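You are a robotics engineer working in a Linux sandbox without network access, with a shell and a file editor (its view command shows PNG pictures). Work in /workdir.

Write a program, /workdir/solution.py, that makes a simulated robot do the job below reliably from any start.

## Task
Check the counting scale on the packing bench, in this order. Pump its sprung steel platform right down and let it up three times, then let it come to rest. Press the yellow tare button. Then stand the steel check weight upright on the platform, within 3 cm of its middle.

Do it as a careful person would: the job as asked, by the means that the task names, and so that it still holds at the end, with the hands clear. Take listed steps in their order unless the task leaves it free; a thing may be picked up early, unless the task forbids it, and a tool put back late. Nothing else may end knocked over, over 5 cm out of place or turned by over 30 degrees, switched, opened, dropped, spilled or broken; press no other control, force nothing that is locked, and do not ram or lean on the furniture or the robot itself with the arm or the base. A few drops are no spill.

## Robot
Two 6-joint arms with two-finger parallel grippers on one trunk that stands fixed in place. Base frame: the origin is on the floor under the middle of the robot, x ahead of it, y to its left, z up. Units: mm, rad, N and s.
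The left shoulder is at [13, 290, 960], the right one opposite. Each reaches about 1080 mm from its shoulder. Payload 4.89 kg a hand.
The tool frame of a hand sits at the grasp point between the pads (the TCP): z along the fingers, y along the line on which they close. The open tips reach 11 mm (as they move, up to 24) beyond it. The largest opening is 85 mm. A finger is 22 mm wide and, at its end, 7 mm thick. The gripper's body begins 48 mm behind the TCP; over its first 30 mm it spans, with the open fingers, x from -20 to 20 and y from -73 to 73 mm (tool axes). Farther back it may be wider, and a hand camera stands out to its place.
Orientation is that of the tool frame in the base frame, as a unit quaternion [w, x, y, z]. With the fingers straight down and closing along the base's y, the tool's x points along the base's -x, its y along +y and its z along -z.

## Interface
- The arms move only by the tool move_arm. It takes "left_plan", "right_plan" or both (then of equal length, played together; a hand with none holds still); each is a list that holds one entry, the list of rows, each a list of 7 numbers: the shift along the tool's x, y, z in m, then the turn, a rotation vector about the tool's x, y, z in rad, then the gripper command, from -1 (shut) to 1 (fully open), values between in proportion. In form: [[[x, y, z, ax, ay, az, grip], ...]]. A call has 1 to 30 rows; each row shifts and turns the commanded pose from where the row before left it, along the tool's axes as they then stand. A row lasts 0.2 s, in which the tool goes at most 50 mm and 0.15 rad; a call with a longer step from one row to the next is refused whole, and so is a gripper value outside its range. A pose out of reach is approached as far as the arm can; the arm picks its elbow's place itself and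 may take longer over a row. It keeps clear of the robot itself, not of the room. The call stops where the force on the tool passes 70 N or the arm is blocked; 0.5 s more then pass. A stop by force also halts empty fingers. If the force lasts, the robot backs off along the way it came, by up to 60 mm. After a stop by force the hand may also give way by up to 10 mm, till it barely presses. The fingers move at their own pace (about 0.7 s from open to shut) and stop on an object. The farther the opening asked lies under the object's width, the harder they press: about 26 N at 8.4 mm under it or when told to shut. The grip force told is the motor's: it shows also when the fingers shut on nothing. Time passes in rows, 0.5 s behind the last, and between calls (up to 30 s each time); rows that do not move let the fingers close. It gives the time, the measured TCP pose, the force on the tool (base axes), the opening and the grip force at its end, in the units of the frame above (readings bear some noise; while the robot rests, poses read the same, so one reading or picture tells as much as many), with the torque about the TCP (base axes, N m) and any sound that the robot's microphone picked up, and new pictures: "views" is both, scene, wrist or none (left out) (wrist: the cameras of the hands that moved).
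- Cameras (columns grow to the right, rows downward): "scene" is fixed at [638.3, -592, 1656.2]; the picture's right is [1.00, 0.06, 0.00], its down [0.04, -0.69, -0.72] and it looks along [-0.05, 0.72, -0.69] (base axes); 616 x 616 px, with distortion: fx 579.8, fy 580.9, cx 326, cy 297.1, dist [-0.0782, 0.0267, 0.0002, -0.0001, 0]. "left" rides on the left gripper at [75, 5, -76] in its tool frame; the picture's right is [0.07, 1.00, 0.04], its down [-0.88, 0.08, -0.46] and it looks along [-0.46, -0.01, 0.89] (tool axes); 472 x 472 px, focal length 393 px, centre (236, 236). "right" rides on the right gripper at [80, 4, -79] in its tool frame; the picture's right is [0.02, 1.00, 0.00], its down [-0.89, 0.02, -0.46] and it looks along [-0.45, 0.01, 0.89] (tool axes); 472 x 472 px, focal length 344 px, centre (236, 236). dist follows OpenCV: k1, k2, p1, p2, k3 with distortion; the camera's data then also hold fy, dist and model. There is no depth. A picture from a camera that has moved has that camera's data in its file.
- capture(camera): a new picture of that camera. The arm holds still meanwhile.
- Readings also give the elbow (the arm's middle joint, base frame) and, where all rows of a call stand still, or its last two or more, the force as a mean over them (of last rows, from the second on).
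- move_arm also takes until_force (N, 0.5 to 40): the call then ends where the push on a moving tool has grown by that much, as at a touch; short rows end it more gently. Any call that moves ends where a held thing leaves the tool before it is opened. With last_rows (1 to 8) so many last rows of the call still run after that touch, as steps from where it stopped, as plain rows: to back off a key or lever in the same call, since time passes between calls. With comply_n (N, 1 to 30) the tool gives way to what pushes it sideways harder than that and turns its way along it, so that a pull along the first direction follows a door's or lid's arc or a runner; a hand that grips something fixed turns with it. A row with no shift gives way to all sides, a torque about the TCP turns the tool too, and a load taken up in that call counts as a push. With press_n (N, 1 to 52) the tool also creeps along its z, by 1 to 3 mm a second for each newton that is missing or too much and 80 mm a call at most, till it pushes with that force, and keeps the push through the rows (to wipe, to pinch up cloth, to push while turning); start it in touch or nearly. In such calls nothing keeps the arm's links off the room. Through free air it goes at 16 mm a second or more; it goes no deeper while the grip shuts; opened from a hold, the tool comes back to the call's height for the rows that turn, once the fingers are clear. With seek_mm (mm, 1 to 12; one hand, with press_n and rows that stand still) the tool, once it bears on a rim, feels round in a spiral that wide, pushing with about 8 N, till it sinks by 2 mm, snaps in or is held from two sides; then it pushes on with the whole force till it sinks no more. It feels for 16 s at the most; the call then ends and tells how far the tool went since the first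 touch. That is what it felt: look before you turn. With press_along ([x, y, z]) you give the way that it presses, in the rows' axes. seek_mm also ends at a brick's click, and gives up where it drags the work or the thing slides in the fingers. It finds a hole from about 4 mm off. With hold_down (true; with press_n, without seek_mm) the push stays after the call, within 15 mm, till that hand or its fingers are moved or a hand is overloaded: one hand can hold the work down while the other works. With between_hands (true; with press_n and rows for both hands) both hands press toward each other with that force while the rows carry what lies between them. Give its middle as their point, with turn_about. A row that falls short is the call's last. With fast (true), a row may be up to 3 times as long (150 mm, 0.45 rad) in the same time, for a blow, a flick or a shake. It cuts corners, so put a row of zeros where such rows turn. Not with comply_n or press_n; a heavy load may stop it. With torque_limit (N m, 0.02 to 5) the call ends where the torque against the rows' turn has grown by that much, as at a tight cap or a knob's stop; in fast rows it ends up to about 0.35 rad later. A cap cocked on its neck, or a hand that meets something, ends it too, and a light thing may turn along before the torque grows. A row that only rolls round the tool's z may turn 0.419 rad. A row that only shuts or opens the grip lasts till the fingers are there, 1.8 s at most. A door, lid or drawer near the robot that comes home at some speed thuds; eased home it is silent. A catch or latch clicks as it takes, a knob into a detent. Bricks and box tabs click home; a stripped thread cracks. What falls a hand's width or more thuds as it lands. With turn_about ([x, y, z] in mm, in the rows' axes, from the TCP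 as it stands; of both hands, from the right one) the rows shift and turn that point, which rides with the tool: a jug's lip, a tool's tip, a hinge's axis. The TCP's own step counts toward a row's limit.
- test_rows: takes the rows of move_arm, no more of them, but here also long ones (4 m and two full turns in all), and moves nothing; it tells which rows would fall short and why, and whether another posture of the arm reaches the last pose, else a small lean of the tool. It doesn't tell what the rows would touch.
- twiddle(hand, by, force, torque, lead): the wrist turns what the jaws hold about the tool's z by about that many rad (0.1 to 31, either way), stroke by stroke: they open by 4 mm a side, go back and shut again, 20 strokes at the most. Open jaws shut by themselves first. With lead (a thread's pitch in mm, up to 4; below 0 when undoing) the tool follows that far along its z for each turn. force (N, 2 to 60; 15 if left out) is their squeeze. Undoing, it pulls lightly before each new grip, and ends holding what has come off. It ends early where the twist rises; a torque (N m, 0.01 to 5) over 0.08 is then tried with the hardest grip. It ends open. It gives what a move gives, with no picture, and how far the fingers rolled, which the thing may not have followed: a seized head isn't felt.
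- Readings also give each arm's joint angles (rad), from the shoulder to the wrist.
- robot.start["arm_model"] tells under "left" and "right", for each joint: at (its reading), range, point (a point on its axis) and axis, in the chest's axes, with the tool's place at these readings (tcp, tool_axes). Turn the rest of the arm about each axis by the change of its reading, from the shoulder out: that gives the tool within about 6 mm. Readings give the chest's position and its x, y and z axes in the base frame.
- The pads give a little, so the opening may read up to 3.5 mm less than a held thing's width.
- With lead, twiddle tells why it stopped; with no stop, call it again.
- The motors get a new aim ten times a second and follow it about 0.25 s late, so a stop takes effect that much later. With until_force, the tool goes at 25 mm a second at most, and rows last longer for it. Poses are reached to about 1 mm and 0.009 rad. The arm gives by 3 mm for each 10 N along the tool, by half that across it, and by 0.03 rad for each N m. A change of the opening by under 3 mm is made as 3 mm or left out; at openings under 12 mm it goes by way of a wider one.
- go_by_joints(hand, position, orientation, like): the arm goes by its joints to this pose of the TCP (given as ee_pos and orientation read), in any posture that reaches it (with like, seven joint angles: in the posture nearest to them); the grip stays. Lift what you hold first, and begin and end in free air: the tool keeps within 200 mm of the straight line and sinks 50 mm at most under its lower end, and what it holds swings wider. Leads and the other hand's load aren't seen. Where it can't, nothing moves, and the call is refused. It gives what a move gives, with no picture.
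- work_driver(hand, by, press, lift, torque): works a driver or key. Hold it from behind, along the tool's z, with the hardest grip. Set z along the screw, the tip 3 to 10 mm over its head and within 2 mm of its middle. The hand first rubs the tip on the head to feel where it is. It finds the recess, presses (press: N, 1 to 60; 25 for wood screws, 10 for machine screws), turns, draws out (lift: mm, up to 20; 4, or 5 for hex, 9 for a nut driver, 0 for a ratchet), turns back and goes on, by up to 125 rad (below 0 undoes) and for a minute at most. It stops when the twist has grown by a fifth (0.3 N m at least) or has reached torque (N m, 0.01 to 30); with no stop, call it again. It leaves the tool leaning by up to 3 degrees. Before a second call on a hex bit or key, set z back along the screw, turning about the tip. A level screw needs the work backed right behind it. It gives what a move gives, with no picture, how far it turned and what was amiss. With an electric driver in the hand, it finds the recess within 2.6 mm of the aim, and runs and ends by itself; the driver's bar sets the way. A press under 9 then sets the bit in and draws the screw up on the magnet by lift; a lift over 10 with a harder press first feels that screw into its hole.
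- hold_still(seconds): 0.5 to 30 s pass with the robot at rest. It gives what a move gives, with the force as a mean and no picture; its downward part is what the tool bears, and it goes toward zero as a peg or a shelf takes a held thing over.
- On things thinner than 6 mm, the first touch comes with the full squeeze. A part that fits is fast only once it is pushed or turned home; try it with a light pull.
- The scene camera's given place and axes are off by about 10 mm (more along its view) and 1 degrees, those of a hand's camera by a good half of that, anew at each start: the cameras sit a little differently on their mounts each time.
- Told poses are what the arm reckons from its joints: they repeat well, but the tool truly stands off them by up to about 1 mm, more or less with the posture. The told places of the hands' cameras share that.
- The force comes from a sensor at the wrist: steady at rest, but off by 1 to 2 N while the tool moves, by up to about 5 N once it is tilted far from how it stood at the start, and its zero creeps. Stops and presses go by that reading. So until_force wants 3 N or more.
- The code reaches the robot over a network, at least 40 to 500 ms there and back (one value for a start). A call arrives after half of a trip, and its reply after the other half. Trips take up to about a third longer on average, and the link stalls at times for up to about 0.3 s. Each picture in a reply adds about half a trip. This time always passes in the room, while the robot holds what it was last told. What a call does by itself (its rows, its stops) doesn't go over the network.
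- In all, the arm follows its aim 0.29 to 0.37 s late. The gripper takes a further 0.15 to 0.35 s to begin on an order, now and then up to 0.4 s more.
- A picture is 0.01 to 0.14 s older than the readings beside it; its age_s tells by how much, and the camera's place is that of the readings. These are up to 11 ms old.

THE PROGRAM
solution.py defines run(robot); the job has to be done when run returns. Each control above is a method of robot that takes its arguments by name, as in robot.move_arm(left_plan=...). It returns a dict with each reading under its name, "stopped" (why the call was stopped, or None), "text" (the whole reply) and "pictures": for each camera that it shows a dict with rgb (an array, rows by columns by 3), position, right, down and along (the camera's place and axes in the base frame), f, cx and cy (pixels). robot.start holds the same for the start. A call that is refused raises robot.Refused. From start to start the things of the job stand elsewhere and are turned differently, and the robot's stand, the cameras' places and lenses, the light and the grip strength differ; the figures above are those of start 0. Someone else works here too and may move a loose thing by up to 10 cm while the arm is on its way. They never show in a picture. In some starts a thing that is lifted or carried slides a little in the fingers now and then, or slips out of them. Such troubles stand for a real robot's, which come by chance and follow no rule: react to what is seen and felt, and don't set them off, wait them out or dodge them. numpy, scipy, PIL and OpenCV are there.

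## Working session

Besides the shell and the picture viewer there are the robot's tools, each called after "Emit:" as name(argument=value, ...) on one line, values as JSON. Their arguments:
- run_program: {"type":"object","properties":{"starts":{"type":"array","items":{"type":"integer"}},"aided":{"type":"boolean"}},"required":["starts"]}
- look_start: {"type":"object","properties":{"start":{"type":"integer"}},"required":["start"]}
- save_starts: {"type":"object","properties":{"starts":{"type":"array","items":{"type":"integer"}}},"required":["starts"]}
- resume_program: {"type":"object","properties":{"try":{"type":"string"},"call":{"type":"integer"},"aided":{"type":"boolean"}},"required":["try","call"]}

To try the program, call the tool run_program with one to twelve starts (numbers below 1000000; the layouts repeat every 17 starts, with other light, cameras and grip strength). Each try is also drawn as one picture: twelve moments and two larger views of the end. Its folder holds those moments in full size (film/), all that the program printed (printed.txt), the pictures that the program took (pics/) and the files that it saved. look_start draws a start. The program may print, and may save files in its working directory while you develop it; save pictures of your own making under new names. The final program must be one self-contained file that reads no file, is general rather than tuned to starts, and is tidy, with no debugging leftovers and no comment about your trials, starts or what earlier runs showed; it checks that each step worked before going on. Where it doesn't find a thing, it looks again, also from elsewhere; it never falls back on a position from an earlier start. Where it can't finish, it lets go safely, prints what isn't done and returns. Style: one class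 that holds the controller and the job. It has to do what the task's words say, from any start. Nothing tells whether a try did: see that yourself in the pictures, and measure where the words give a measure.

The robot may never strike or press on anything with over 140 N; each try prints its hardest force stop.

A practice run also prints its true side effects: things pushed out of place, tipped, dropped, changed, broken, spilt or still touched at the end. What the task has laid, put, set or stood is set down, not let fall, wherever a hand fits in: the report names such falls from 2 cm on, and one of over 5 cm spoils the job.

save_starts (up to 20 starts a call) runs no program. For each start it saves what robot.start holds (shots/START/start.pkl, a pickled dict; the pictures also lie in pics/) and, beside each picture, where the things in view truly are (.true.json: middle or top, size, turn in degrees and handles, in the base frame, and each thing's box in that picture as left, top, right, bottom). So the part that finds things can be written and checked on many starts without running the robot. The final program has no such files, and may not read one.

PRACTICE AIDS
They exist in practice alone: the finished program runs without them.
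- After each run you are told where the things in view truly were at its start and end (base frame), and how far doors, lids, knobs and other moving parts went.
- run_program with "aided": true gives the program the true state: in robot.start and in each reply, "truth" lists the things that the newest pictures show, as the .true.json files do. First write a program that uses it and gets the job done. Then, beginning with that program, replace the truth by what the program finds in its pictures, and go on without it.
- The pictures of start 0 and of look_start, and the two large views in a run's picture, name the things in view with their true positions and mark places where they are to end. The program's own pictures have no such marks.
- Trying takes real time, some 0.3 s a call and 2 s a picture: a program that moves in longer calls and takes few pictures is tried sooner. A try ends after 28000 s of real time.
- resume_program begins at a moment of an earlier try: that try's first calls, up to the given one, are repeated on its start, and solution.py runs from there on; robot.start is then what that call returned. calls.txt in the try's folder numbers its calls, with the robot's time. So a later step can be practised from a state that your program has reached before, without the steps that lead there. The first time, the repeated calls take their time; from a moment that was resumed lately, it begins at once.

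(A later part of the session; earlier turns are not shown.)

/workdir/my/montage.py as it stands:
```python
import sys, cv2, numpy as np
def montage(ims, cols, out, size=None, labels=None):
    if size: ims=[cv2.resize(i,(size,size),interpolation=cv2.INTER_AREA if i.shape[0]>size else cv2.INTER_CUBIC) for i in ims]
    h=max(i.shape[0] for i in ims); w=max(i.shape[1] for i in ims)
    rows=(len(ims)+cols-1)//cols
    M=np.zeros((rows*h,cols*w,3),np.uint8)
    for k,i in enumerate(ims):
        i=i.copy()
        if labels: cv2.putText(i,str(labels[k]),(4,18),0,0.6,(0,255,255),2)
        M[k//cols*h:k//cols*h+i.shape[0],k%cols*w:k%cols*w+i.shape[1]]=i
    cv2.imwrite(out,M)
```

View /workdir/my/m0.png

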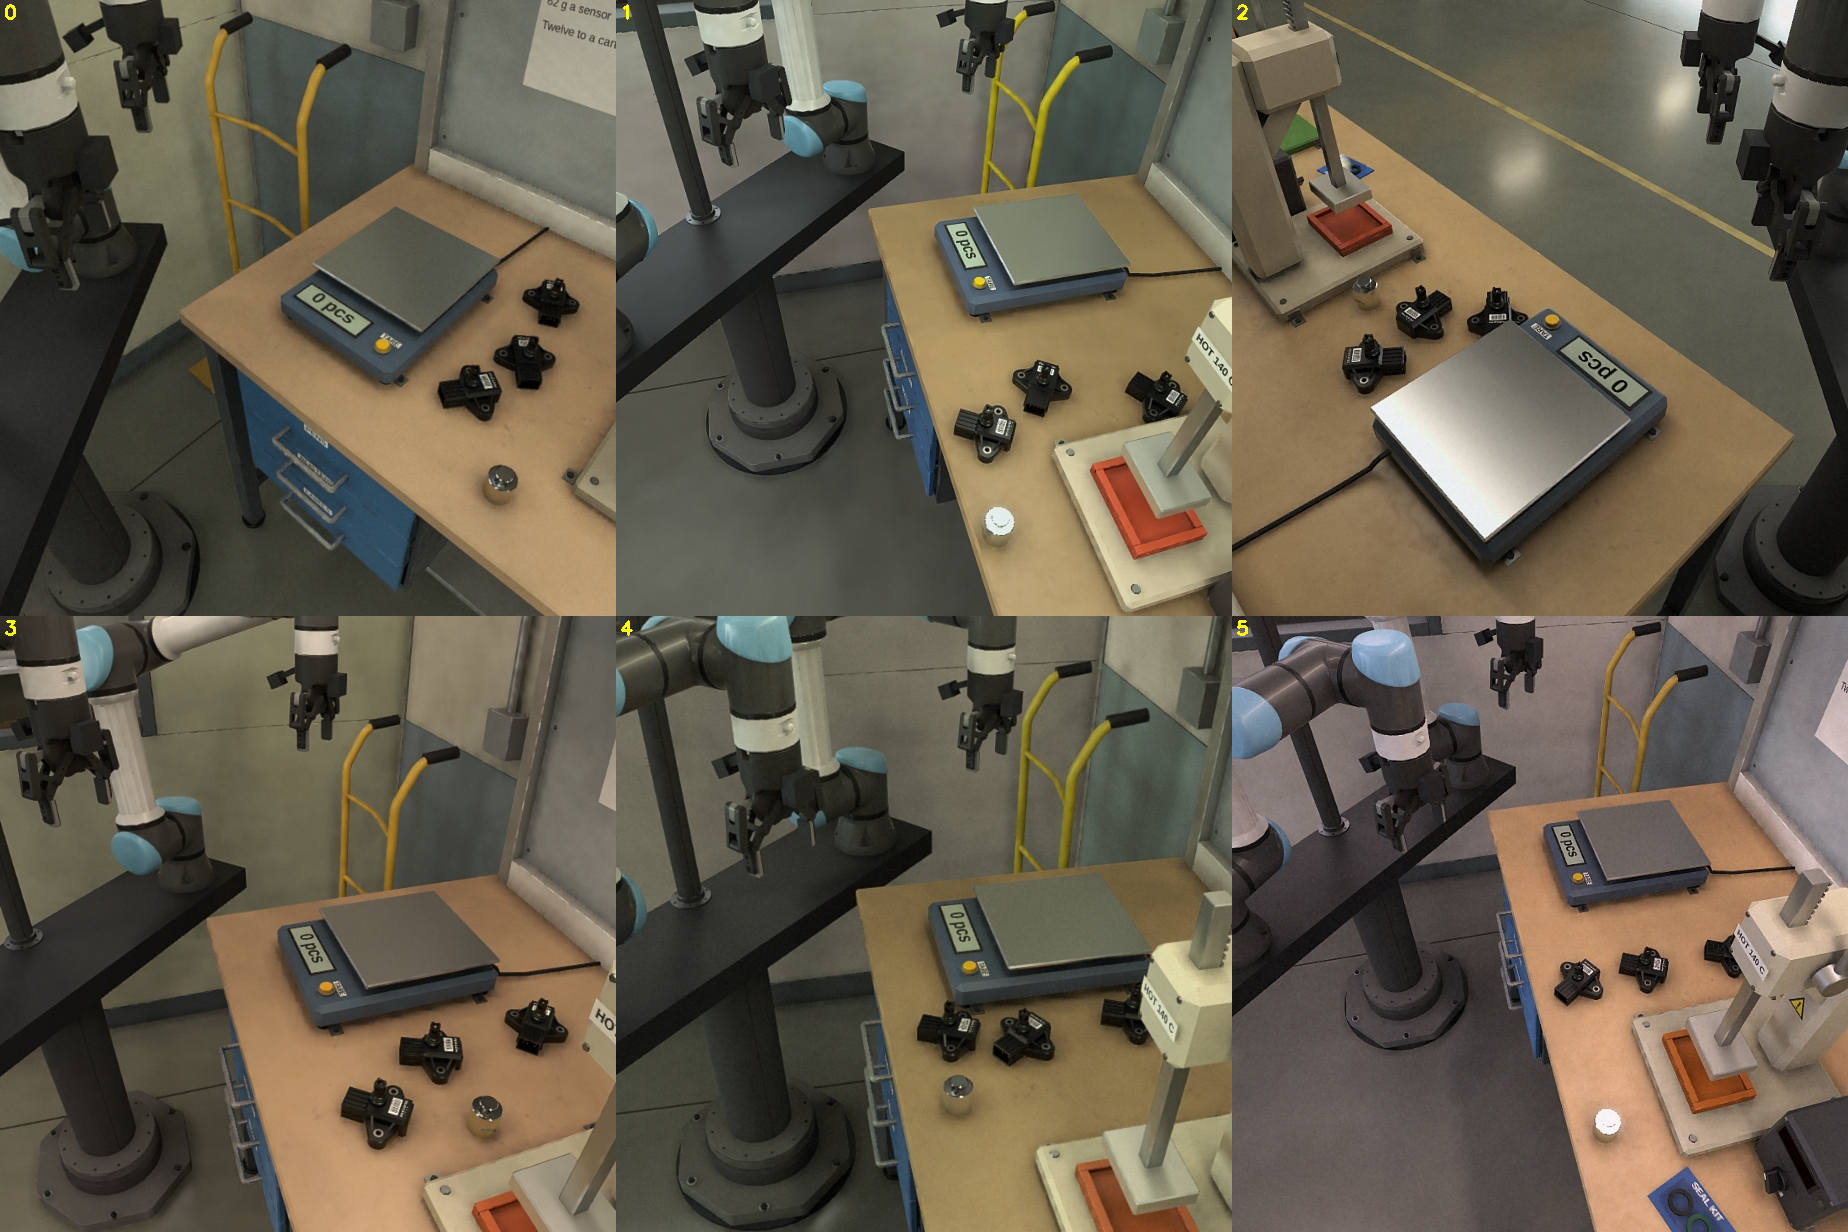

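View /workdir/my/m1.png

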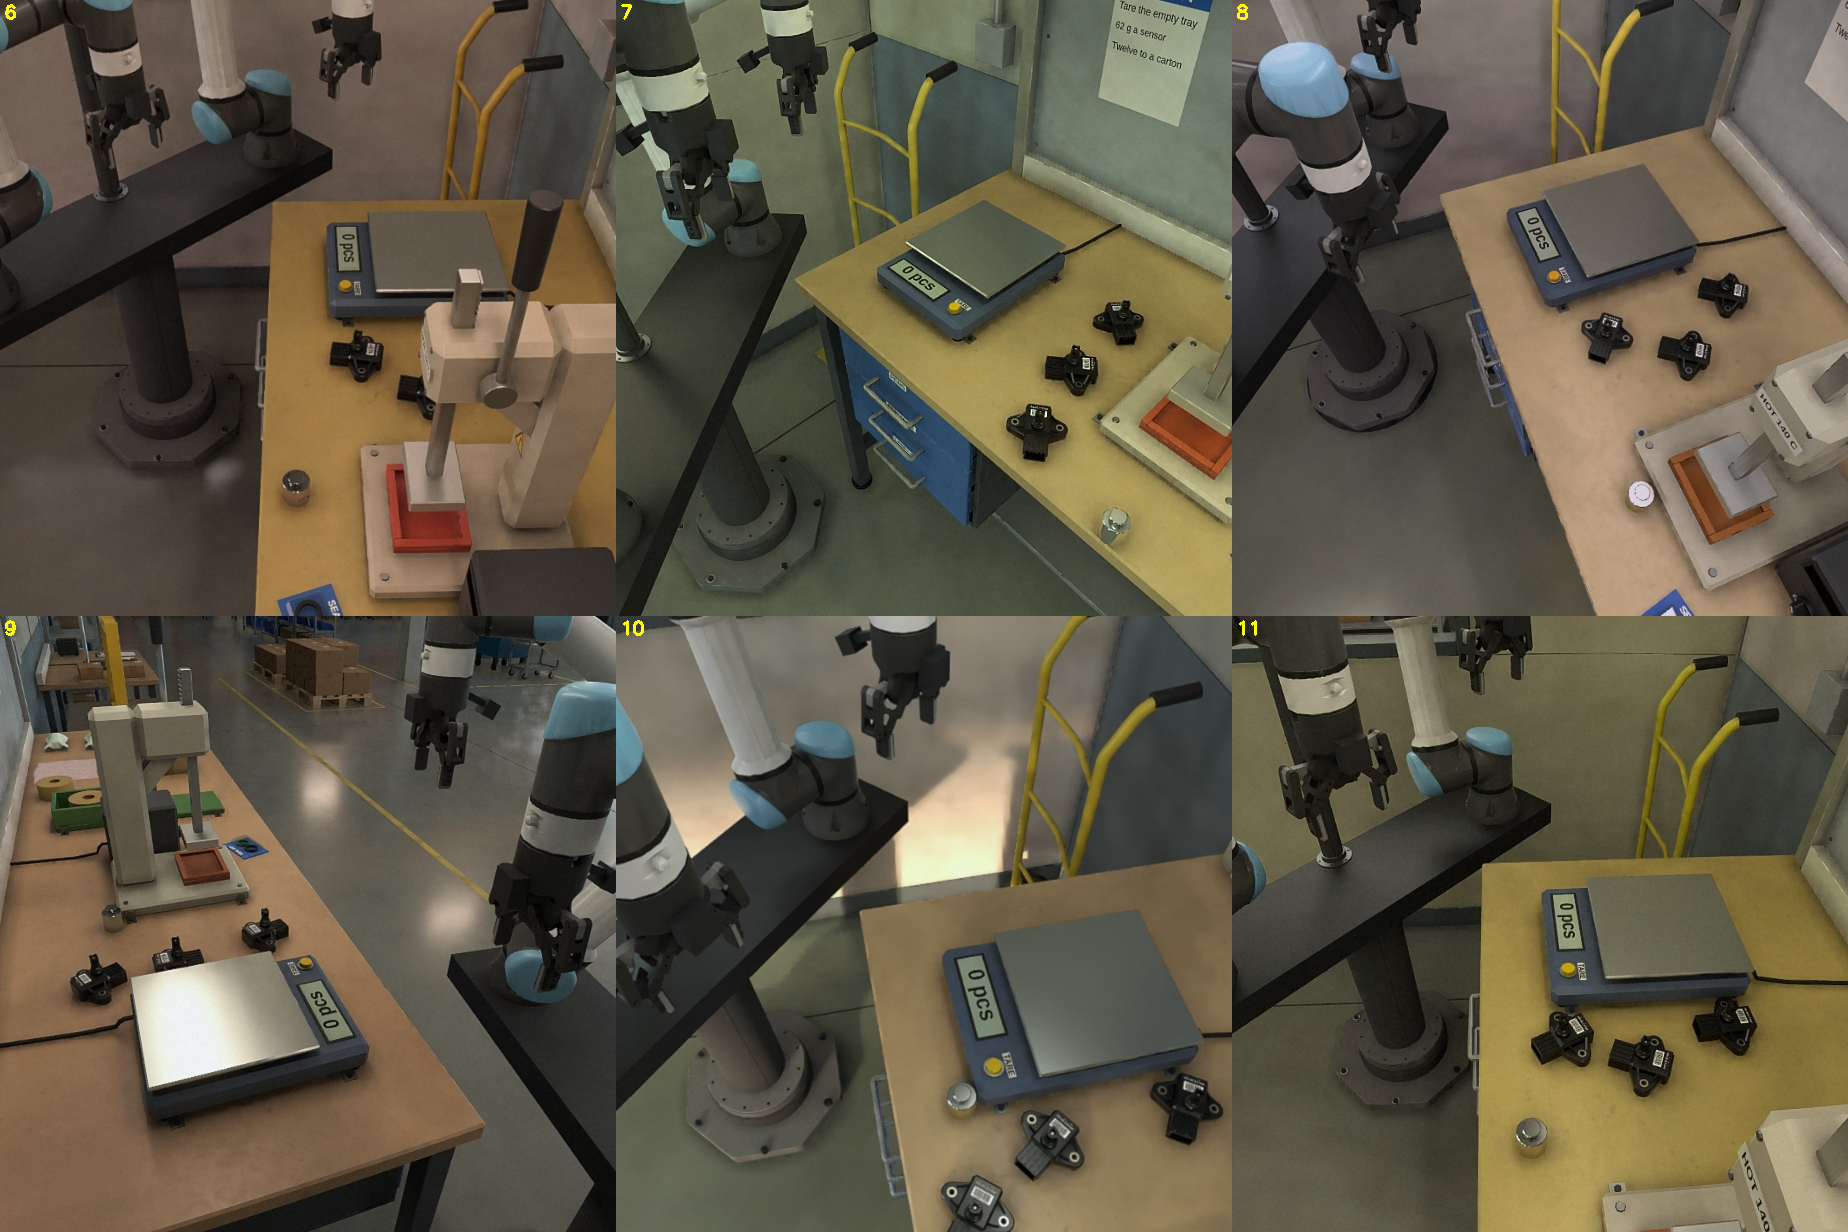

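View /workdir/my/m2.png

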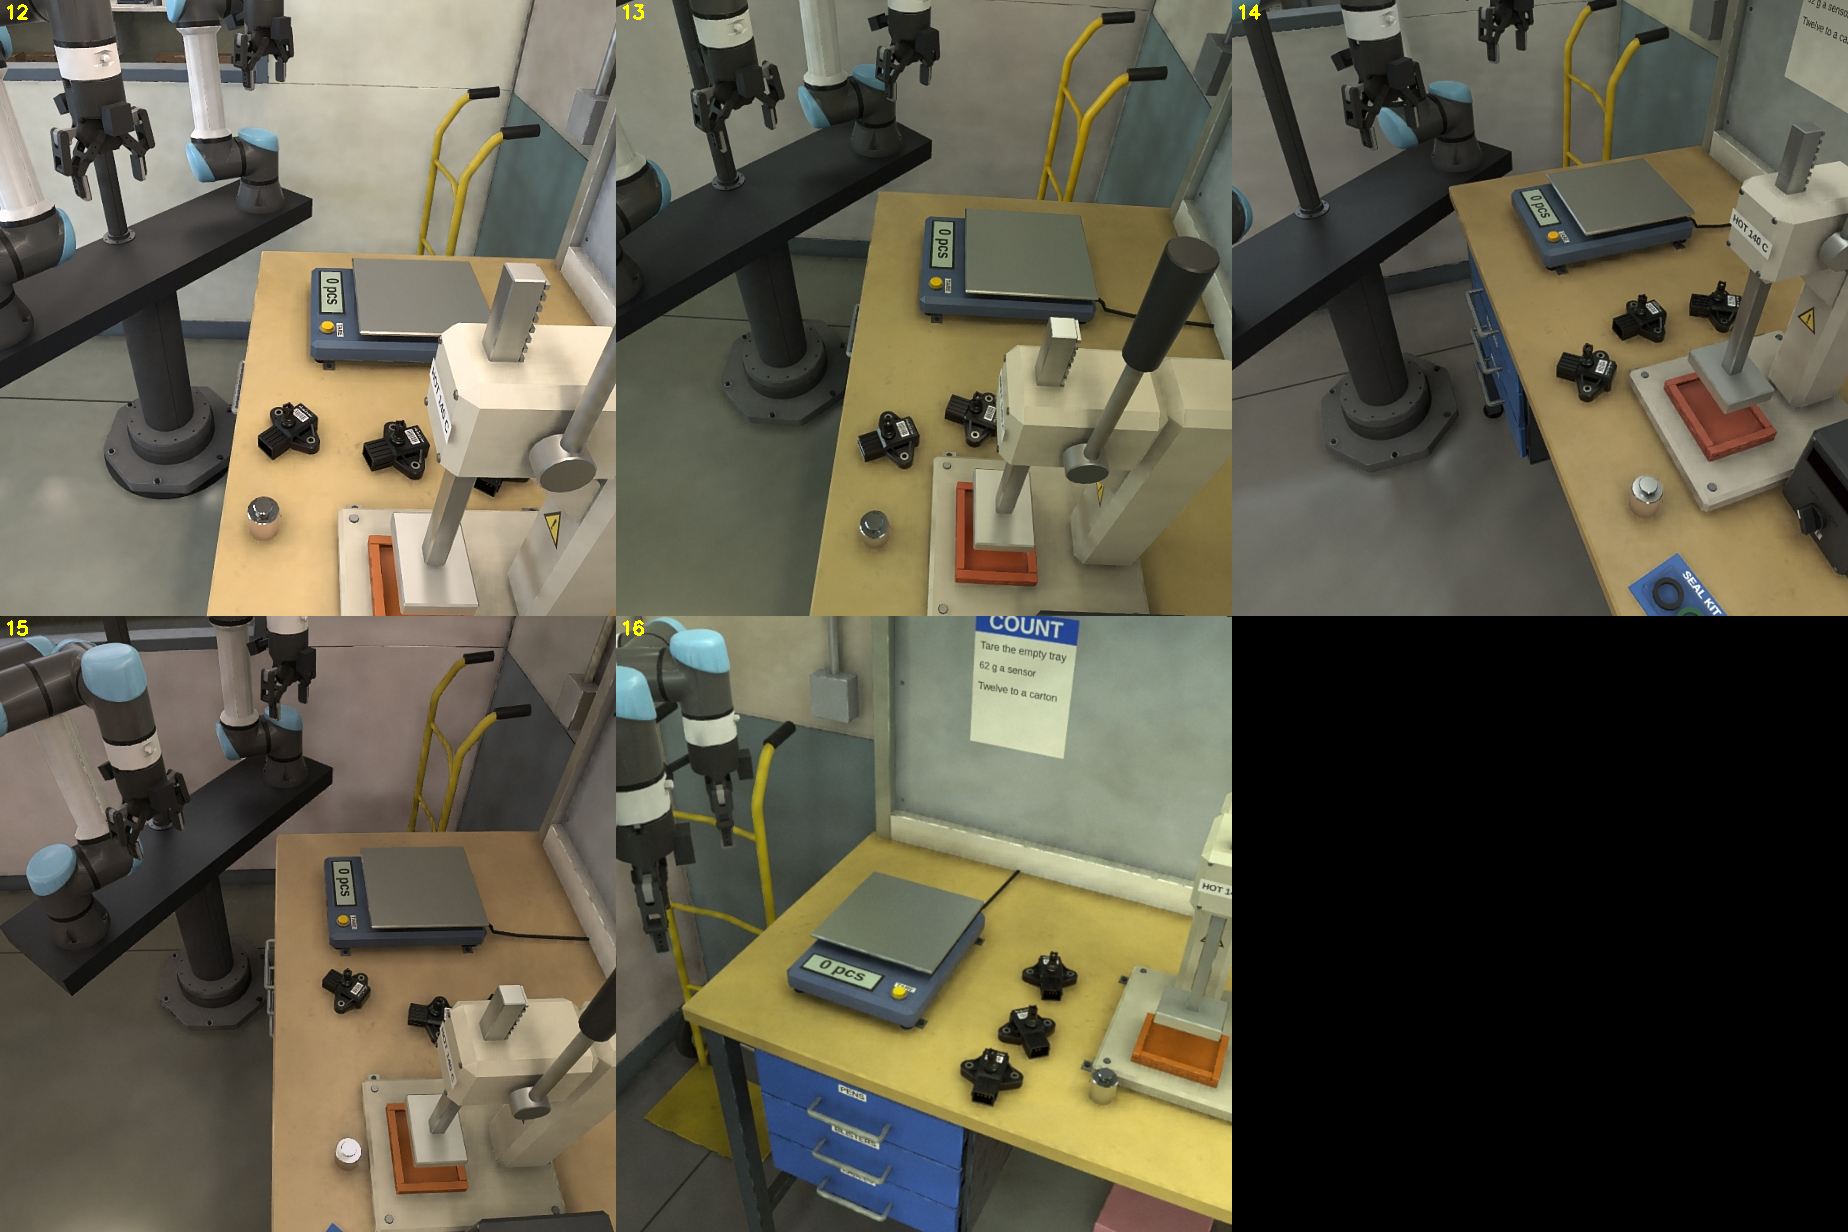

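```bash
cd /workdir; python3 - <<'E'
import sys,json; sys.path.insert(0,'/workdir/my')
from montage import *
ims=[cv2.imread(f'/workdir/shots/{i}/pics/000_right.png') for i in range(17)]
montage(ims,6,'/workdir/my/m0.png',size=320,labels=range(17))
cr=[]
for i in range(17):
    t=json.load(open(f'/workdir/shots/{i}/pics/000_scene.true.json'))
    b=[x for x in t['things'] if 'weight' in x['name']][0]['box']
    im=cv2.imread(f'/workdir/shots/{i}/pics/000_scene.png')
    cx,cy=(b[0]+b[2])//2,(b[1]+b[3])//2
    cr.append(cv2.resize(im[cy-32:cy+32,cx-32:cx+32],(256,256),interpolation=cv2.INTER_CUBIC))
montage(cr,6,'/workdir/my/m1.png',labels=range(17))
E
```

```text
(no output)
```

View /workdir/my/m0.png

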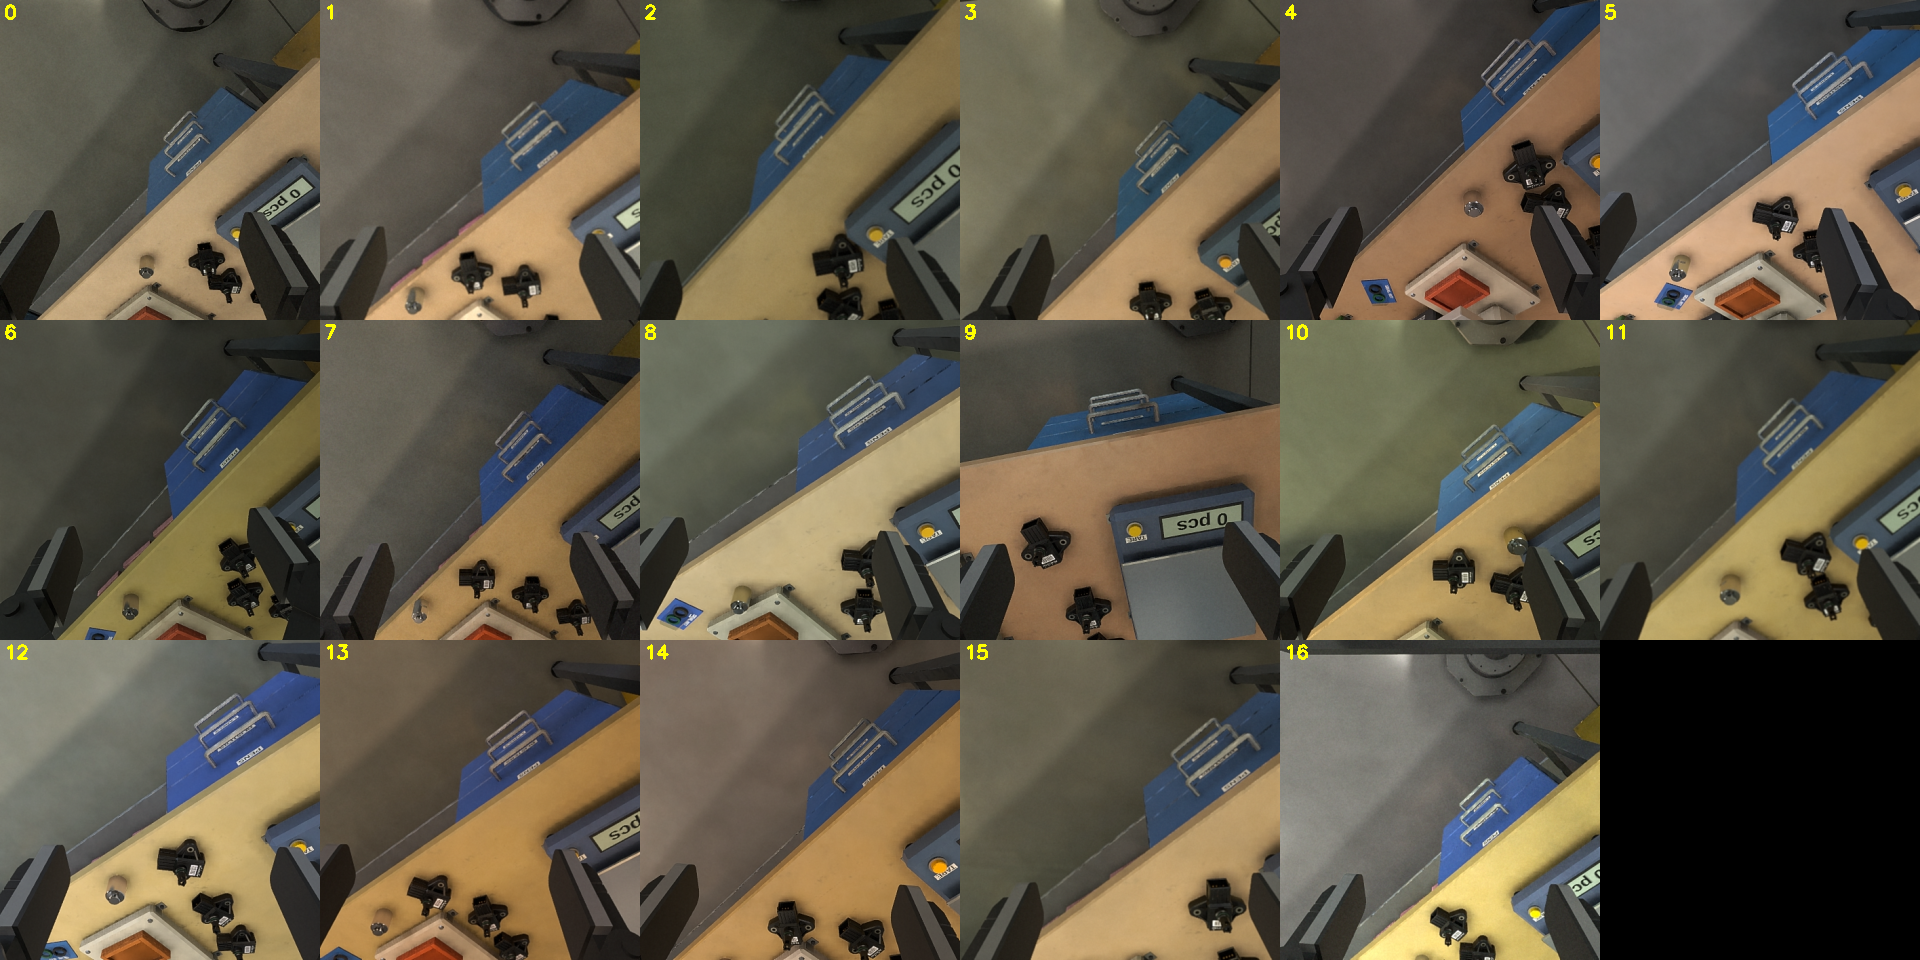

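View /workdir/my/m1.png

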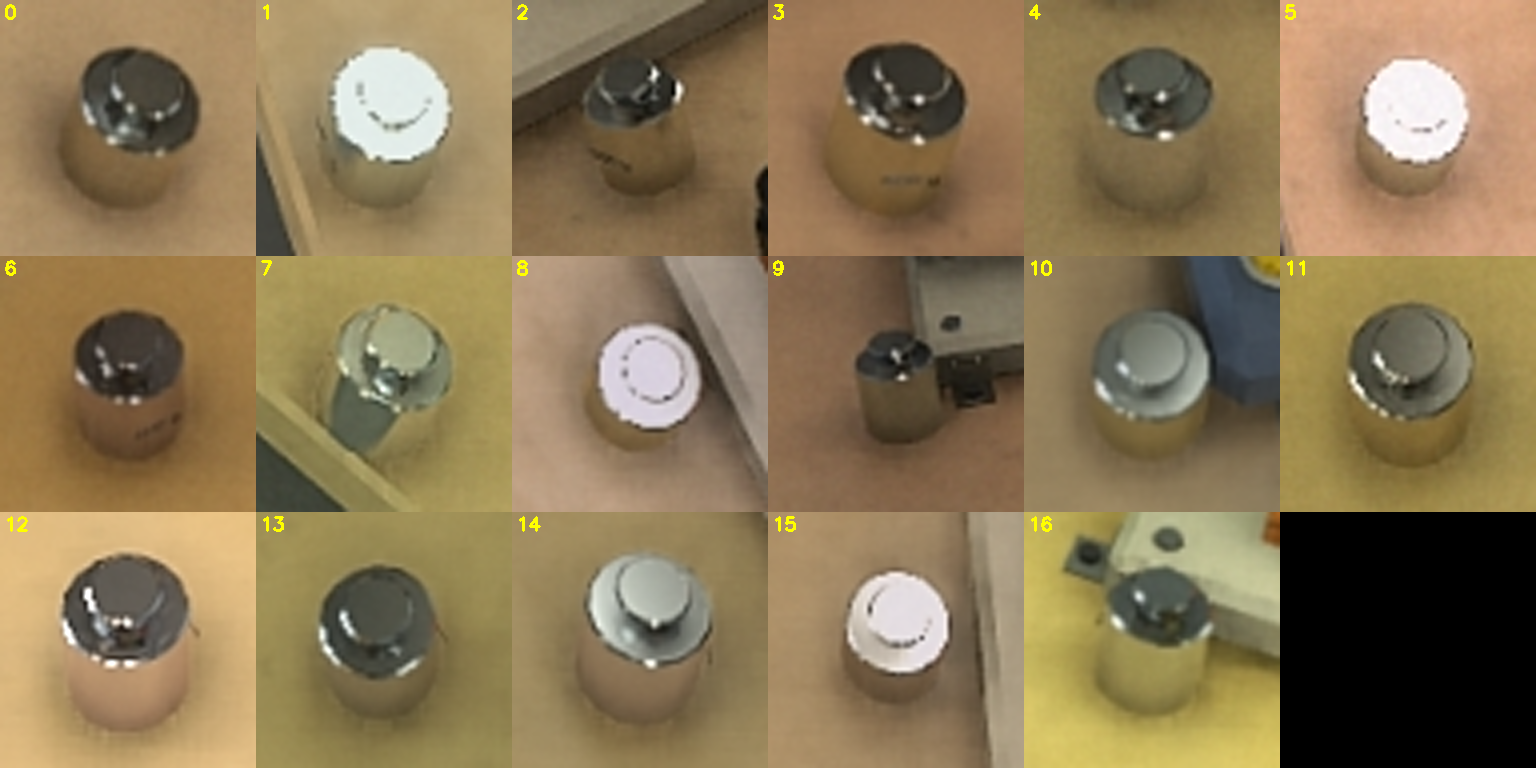

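Emit:
save_starts(starts=[17,18,19,20,21,22,23,24,25,26,27,28,29,30,31,32,33,34,35,36])

```text
shots/17: start.pkl, pics/000_scene.true.json, pics/000_right.true.json, pics/000_left.true.json
shots/18: start.pkl, pics/000_scene.true.json, pics/000_right.true.json, pics/000_left.true.json
shots/19: start.pkl, pics/000_scene.true.json, pics/000_right.true.json, pics/000_left.true.json
shots/20: start.pkl, pics/000_scene.true.json, pics/000_right.true.json, pics/000_left.true.json
shots/21: start.pkl, pics/000_scene.true.json, pics/000_right.true.json, pics/000_left.true.json
shots/22: start.pkl, pics/000_scene.true.json, pics/000_right.true.json, pics/000_left.true.json
shots/23: start.pkl, pics/000_scene.true.json, pics/000_right.true.json, pics/000_left.true.json
shots/24: start.pkl, pics/000_scene.true.json, pics/000_right.true.json, pics/000_left.true.json
shots/25: start.pkl, pics/000_scene.true.json, pics/000_right.true.json, pics/000_left.true.json
shots/26: start.pkl, pics/000_scene.true.json, pics/000_right.true.json, pics/000_left.true.json
shots/27: start.pkl, pics/000_scene.true.json, pics/000_right.true.json, pics/000_left.true.json
shots/28: start.pkl, pics/000_scene.true.json, pics/000_right.true.json, pics/000_left.true.json
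shots/29: start.pkl, pics/000_scene.true.json, pics/000_right.true.json, pics/000_left.true.json
shots/30: start.pkl, pics/000_scene.true.json, pics/000_right.true.json, pics/000_left.true.json
shots/31: start.pkl, pics/000_scene.true.json, pics/000_right.true.json, pics/000_left.true.json
shots/32: start.pkl, pics/000_scene.true.json, pics/000_right.true.json, pics/000_left.true.json
shots/33: start.pkl, pics/000_scene.true.json, pics/000_right.true.json, pics/000_left.true.json
shots/34: start.pkl, pics/000_scene.true.json, pics/000_right.true.json, pics/000_left.true.json
shots/35: start.pkl, pics/000_scene.true.json, pics/000_right.true.json, pics/000_left.true.json
shots/36: start.pkl, pics/000_scene.true.json, pics/000_right.true.json, pics/000_left.true.json
```

Emit:
save_starts(starts=[37,38,39,40,41,42,43,44,45,46,47,48,49,50,51,52,53,54,55,56])

```text
shots/37: start.pkl, pics/000_scene.true.json, pics/000_right.true.json, pics/000_left.true.json
shots/38: start.pkl, pics/000_scene.true.json, pics/000_right.true.json, pics/000_left.true.json
shots/39: start.pkl, pics/000_scene.true.json, pics/000_right.true.json, pics/000_left.true.json
shots/40: start.pkl, pics/000_scene.true.json, pics/000_right.true.json, pics/000_left.true.json
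shots/41: start.pkl, pics/000_scene.true.json, pics/000_right.true.json, pics/000_left.true.json
shots/42: start.pkl, pics/000_scene.true.json, pics/000_right.true.json, pics/000_left.true.json
shots/43: start.pkl, pics/000_scene.true.json, pics/000_right.true.json, pics/000_left.true.json
shots/44: start.pkl, pics/000_scene.true.json, pics/000_right.true.json, pics/000_left.true.json
shots/45: start.pkl, pics/000_scene.true.json, pics/000_right.true.json, pics/000_left.true.json
shots/46: start.pkl, pics/000_scene.true.json, pics/000_right.true.json, pics/000_left.true.json
shots/47: start.pkl, pics/000_scene.true.json, pics/000_right.true.json, pics/000_left.true.json
shots/48: start.pkl, pics/000_scene.true.json, pics/000_right.true.json, pics/000_left.true.json
shots/49: start.pkl, pics/000_scene.true.json, pics/000_right.true.json, pics/000_left.true.json
shots/50: start.pkl, pics/000_scene.true.json, pics/000_right.true.json, pics/000_left.true.json
shots/51: start.pkl, pics/000_scene.true.json, pics/000_right.true.json, pics/000_left.true.json
shots/52: start.pkl, pics/000_scene.true.json, pics/000_right.true.json, pics/000_left.true.json
shots/53: start.pkl, pics/000_scene.true.json, pics/000_right.true.json, pics/000_left.true.json
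shots/54: start.pkl, pics/000_scene.true.json, pics/000_right.true.json, pics/000_left.true.json
shots/55: start.pkl, pics/000_scene.true.json, pics/000_right.true.json, pics/000_left.true.json
shots/56: start.pkl, pics/000_scene.true.json, pics/000_right.true.json, pics/000_left.true.json
```

```bash
cd /workdir; cat > my/data.py <<'E'
import json,pickle,os,numpy as np
def starts(): return sorted(int(d) for d in os.listdir('/workdir/shots'))
def load(i):
    s=pickle.load(open(f'/workdir/shots/{i}/start.pkl','rb'))
    T={}
    for c in ('scene','left','right'):
        for t in json.load(open(f'/workdir/shots/{i}/pics/000_{c}.true.json'))['things']:
            T.setdefault(t['name'],t)
    return s,dict(pan=np.array(T['counting scale pan']['top']),yaw=T['counting scale pan']['yaw'],button=np.array(T['counting scale tare button']['handles'][0]),weight=np.array(T['five hundred gram check weight']['centre']),bench=T['five hundred gram check weight']['foot_top_z'][0])
E
python3 - <<'E'
import sys; sys.path.insert(0,'/workdir/my')
from data import *
for l in range(17):
  for i in range(l,57,17):
    s,t=load(i)
    a=np.radians(t['yaw']); R=np.array([[np.cos(a),np.sin(a)],[-np.sin(a),np.cos(a)]])
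    print(l,i,t['pan'],t['yaw'],'btn',(R@(t['button']-t['pan'])[:2]).round(),'w',t['weight'],(R@(t['weight']-t['pan'])[:2]).round(),'reach',np.hypot(*(t['weight'][:2]-[60,-420])).round(),'cam',s['pictures']['scene']['position'].round(), round(s['pictures']['right']['f']), 'dist' in s['pictures']['right'])
E
```

```text
0 0 [736. 252. 960.] -40.0 btn [  91. -180.] w [ 857. -161.  906.] [ 358. -239.] reach 838.0 cam [ 638. -592. 1656.] 344 False
0 17 [736. 252. 960.] -40.0 btn [  91. -180.] w [ 857. -161.  906.] [ 358. -239.] reach 838.0 cam [ 367.  689. 1552.] 340 False
0 34 [736. 252. 960.] -40.0 btn [  91. -180.] w [ 857. -161.  906.] [ 358. -239.] reach 838.0 cam [1235. -399. 1552.] 347 False
0 51 [736. 252. 960.] -40.0 btn [  91. -180.] w [ 857. -161.  906.] [ 358. -239.] reach 838.0 cam [1181. -438. 1630.] 400 False
1 1 [736. 240. 951.] -43.0 btn [  91. -180.] w [ 930. -341.  898.] [ 538. -293.] reach 874.0 cam [1010. -694. 1674.] 377 False
1 18 [736. 240. 951.] -43.0 btn [  91. -180.] w [ 930. -341.  898.] [ 538. -293.] reach 874.0 cam [1421. -880. 1696.] 385 False
1 35 [736. 240. 951.] -43.0 btn [  91. -180.] w [ 930. -341.  898.] [ 538. -293.] reach 874.0 cam [1363. -858. 1820.] 353 False
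1 52 [736. 240. 951.] -43.0 btn [  91. -180.] w [ 930. -341.  898.] [ 538. -293.] reach 874.0 cam [1292. -464. 1635.] 338 False
2 2 [734. 210. 961.] -44.0 btn [  89. -180.] w [999. -66. 907.] [382. -14.] reach 1004.0 cam [ 654.  673. 1615.] 406 False
2 19 [734. 210. 961.] -44.0 btn [  89. -180.] w [999. -66. 907.] [382. -14.] reach 1004.0 cam [ 909. -621. 1574.] 363 False
2 36 [734. 210. 961.] -44.0 btn [  89. -180.] w [999. -66. 907.] [382. -14.] reach 1004.0 cam [ 481.  702. 1558.] 395 False
2 53 [734. 210. 961.] -44.0 btn [  89. -180.] w [999. -66. 907.] [382. -14.] reach 1004.0 cam [ 627. -482. 1784.] 382 False
3 3 [743. 236. 961.] -44.0 btn [  89. -180.] w [978. -52. 908.] [369. -44.] reach 989.0 cam [1002. -592. 1540.] 377 False
3 20 [743. 236. 961.] -44.0 btn [  89. -180.] w [978. -52. 908.] [369. -44.] reach 989.0 cam [1187. -792. 1801.] 392 False
3 37 [743. 236. 961.] -44.0 btn [  89. -180.] w [978. -52. 908.] [369. -44.] reach 989.0 cam [1278. -802. 1703.] 370 False
3 54 [743. 236. 961.] -44.0 btn [  89. -180.] w [978. -52. 908.] [369. -44.] reach 989.0 cam [1095. -351. 1758.] 351 False
4 4 [688. 202. 951.] -43.0 btn [  89. -180.] w [ 752. -202.  897.] [ 322. -252.] reach 726.0 cam [1160. -827. 1718.] 349 False
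4 21 [688. 202. 951.] -43.0 btn [  89. -180.] w [ 752. -202.  897.] [ 322. -252.] reach 726.0 cam [1022. -324. 1728.] 379 False
4 38 [688. 202. 951.] -43.0 btn [  89. -180.] w [ 752. -202.  897.] [ 322. -252.] reach 726.0 cam [1177. -293. 1624.] 366 False
4 55 [688. 202. 951.] -43.0 btn [  89. -180.] w [ 752. -202.  897.] [ 322. -252.] reach 726.0 cam [ 488.  726. 1497.] 357 False
5 5 [729. 277. 957.] -44.0 btn [  92. -178.] w [ 983. -344.  903.] [ 614. -270.] reach 926.0 cam [1052. -642. 1735.] 337 False
5 22 [729. 277. 957.] -44.0 btn [  92. -178.] w [ 983. -344.  903.] [ 614. -270.] reach 926.0 cam [ 834. -701. 1772.] 388 False
5 39 [729. 277. 957.] -44.0 btn [  92. -178.] w [ 983. -344.  903.] [ 614. -270.] reach 926.0 cam [ 988. -565. 1832.] 376 False
5 56 [729. 278. 957.] -44.0 btn [  92. -179.] w [ 984. -343.  903.] [ 615. -270.] reach 927.0 cam [1332. -268. 1810.] 360 False
6 6 [750. 245. 961.] -43.0 btn [  89. -180.] w [ 937. -305.  907.] [ 512. -275.] reach 885.0 cam [1418. -735. 1890.] 363 False
6 23 [750. 246. 961.] -43.0 btn [  89. -181.] w [ 937. -304.  907.] [ 512. -275.] reach 885.0 cam [ 770. -600. 1816.] 344 False
6 40 [750. 245. 961.] -43.0 btn [  89. -180.] w [ 937. -305.  907.] [ 512. -275.] reach 885.0 cam [ 878. -708. 1666.] 342 False
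7 7 [690. 225. 968.] -42.0 btn [  90. -180.] w [ 905. -380.  915.] [ 565. -306.] reach 846.0 cam [ 693. -776. 1698.] 382 False
7 24 [690. 225. 968.] -42.0 btn [  90. -180.] w [ 905. -380.  915.] [ 565. -306.] reach 846.0 cam [ 591.  588. 1754.] 393 False
7 41 [690. 225. 968.] -42.0 btn [  90. -180.] w [ 905. -380.  915.] [ 565. -306.] reach 846.0 cam [ 768. -608. 1863.] 398 False
8 8 [780. 187. 955.] -48.0 btn [  89. -180.] w [ 978. -339.  901.] [ 523. -205.] reach 922.0 cam [ 894. -596. 1804.] 374 False
8 25 [780. 187. 955.] -48.0 btn [  89. -180.] w [ 978. -339.  901.] [ 523. -205.] reach 922.0 cam [1208. -604. 1667.] 400 False
8 42 [780. 187. 955.] -48.0 btn [  89. -180.] w [ 978. -339.  901.] [ 523. -205.] reach 922.0 cam [ 779. -621. 1832.] 378 False
9 9 [ 722. -301.  964.] -84.0 btn [  91. -179.] w [ 907. -693.  911.] [409. 143.] reach 890.0 cam [ 761.  354. 1565.] 418 False
9 26 [ 722. -301.  964.] -84.0 btn [  91. -179.] w [ 907. -693.  911.] [409. 143.] reach 890.0 cam [  44. -812. 1665.] 420 False
9 43 [ 722. -301.  964.] -84.0 btn [  91. -179.] w [ 907. -693.  911.] [409. 143.] reach 890.0 cam [ 884.  271. 1702.] 412 False
10 10 [750. 234. 964.] -44.0 btn [  89. -180.] w [672. -13. 911.] [ 115. -232.] reach 735.0 cam [ 805. -297. 1738.] 363 False
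10 27 [750. 234. 964.] -44.0 btn [  89. -180.] w [672. -13. 911.] [ 115. -232.] reach 735.0 cam [ 705.  679. 1680.] 368 False
10 44 [750. 234. 964.] -44.0 btn [  89. -180.] w [672. -13. 911.] [ 115. -232.] reach 735.0 cam [ 639. -397. 1685.] 397 False
11 11 [724. 193. 968.] -45.0 btn [  90. -180.] w [ 794. -239.  915.] [ 355. -256.] reach 756.0 cam [ 996. -480. 1650.] 395 False
11 28 [724. 193. 968.] -45.0 btn [  90. -180.] w [ 794. -239.  915.] [ 355. -256.] reach 756.0 cam [ 568. -648. 1630.] 358 False
11 45 [724. 193. 968.] -45.0 btn [  90. -180.] w [ 794. -239.  915.] [ 355. -256.] reach 756.0 cam [ 965. -614. 1610.] 427 False
12 12 [781. 109. 952.] -51.0 btn [  88. -181.] w [ 853. -413.  899.] [ 451. -273.] reach 793.0 cam [1138. -692. 1546.] 391 False
12 29 [781. 110. 952.] -51.0 btn [  89. -181.] w [ 853. -413.  899.] [ 452. -273.] reach 793.0 cam [1173. -384. 1767.] 374 False
12 46 [781. 110. 952.] -51.0 btn [  89. -181.] w [ 853. -413.  899.] [ 452. -273.] reach 793.0 cam [ 679. -808. 1597.] 393 False
13 13 [752. 188. 964.] -49.0 btn [  89. -181.] w [ 926. -400.  910.] [ 558. -254.] reach 866.0 cam [1180. -602. 1732.] 384 False
13 30 [752. 188. 964.] -49.0 btn [  89. -181.] w [ 926. -400.  910.] [ 558. -254.] reach 866.0 cam [1036. -671. 1740.] 424 False
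13 47 [752. 188. 964.] -49.0 btn [  89. -181.] w [ 926. -401.  910.] [ 559. -255.] reach 866.0 cam [ 639.  683. 1583.] 342 False
14 14 [661. 273. 962.] -38.0 btn [  89. -180.] w [1018. -313.  908.] [ 642. -242.] reach 964.0 cam [1100. -709. 1599.] 373 False
14 31 [661. 273. 962.] -38.0 btn [  89. -180.] w [1018. -313.  908.] [ 642. -242.] reach 964.0 cam [1113. -639. 1713.] 368 False
14 48 [661. 273. 962.] -38.0 btn [  89. -180.] w [1018. -313.  908.] [ 642. -242.] reach 964.0 cam [ 663. -727. 1744.] 364 False
15 15 [734.  68. 967.] -52.0 btn [  91. -179.] w [ 924. -500.  914.] [ 565. -200.] reach 868.0 cam [1022. -739. 1773.] 420 False
15 32 [734.  68. 967.] -52.0 btn [  91. -179.] w [ 924. -500.  914.] [ 565. -200.] reach 868.0 cam [1238. -936. 1971.] 346 False
15 49 [734.  68. 967.] -52.0 btn [  91. -179.] w [ 924. -500.  914.] [ 565. -200.] reach 868.0 cam [1130. -801. 1586.] 342 False
16 16 [747. 216. 969.] -42.0 btn [  90. -180.] w [ 959. -241.  915.] [ 463. -198.] reach 917.0 cam [  434. -1005.  1854.] 355 False
16 33 [747. 216. 969.] -42.0 btn [  90. -180.] w [ 959. -241.  915.] [ 463. -198.] reach 917.0 cam [1152. -938. 1760.] 361 False
16 50 [747. 216. 969.] -42.0 btn [  90. -180.] w [ 959. -241.  915.] [ 463. -198.] reach 917.0 cam [ 843. -646. 1736.] 361 False
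```

```bash
cd /workdir; cat >> my/data.py <<'E'
import cv2
def project(cam,P):
    d=np.asarray(P,float)-cam['position']
    z=d@np.asarray(cam['along']); z=np.where(z>1,z,np.nan)
    x=d@np.asarray(cam['right'])/z; y=d@np.asarray(cam['down'])/z
    if 'dist' in cam:
        k1,k2,p1,p2,k3=cam['dist']; r=x*x+y*y; g=1+r*(k1+r*(k2+r*k3))
        x,y=x*g+2*p1*x*y+p2*(r+2*x*x),y*g+p1*(r+2*y*y)+2*p2*x*y
    return np.stack([cam['cx']+cam['f']*x,cam['cy']+cam.get('fy',cam['f'])*y],-1)
def rect(cam,origin,yaw,xs,ys,z):
    X,Y=np.meshgrid(xs,ys); c,s=np.cos(yaw),np.sin(yaw)
    P=np.stack([origin[0]+c*X-s*Y,origin[1]+s*X+c*Y,0*X+z],-1)
    uv=np.nan_to_num(project(cam,P),nan=-9).astype(np.float32)
    return cv2.remap(np.ascontiguousarray(cam['rgb'][...,::-1]),uv[...,0],uv[...,1],cv2.INTER_CUBIC)
E
python3 - <<'E'
import sys; sys.path.insert(0,'/workdir/my')
from data import *; from montage import montage
ims=[];L=[0,1,2,6,7,9,26,13,16]
for i in L:
    s,t=load(i)
    im=rect(s['pictures']['scene'],t['pan'],np.radians(t['yaw']),np.arange(-350,900,2.),np.arange(450,-450,-2.),t['bench'])
    for x in range(-300,900,100): cv2.line(im,((x+350)//2,0),((x+350)//2,450),(255,255,255) if x else (0,0,255),1) if x%200==0 else None
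    for y in range(-400,450,200): cv2.line(im,(0,(450-y)//2),(700,(450-y)//2),(255,255,255) if y else (0,0,255),1)
    ims.append(im)
montage(ims,3,'/workdir/my/m0.png',labels=L)
E
```

```text
(no output)
```

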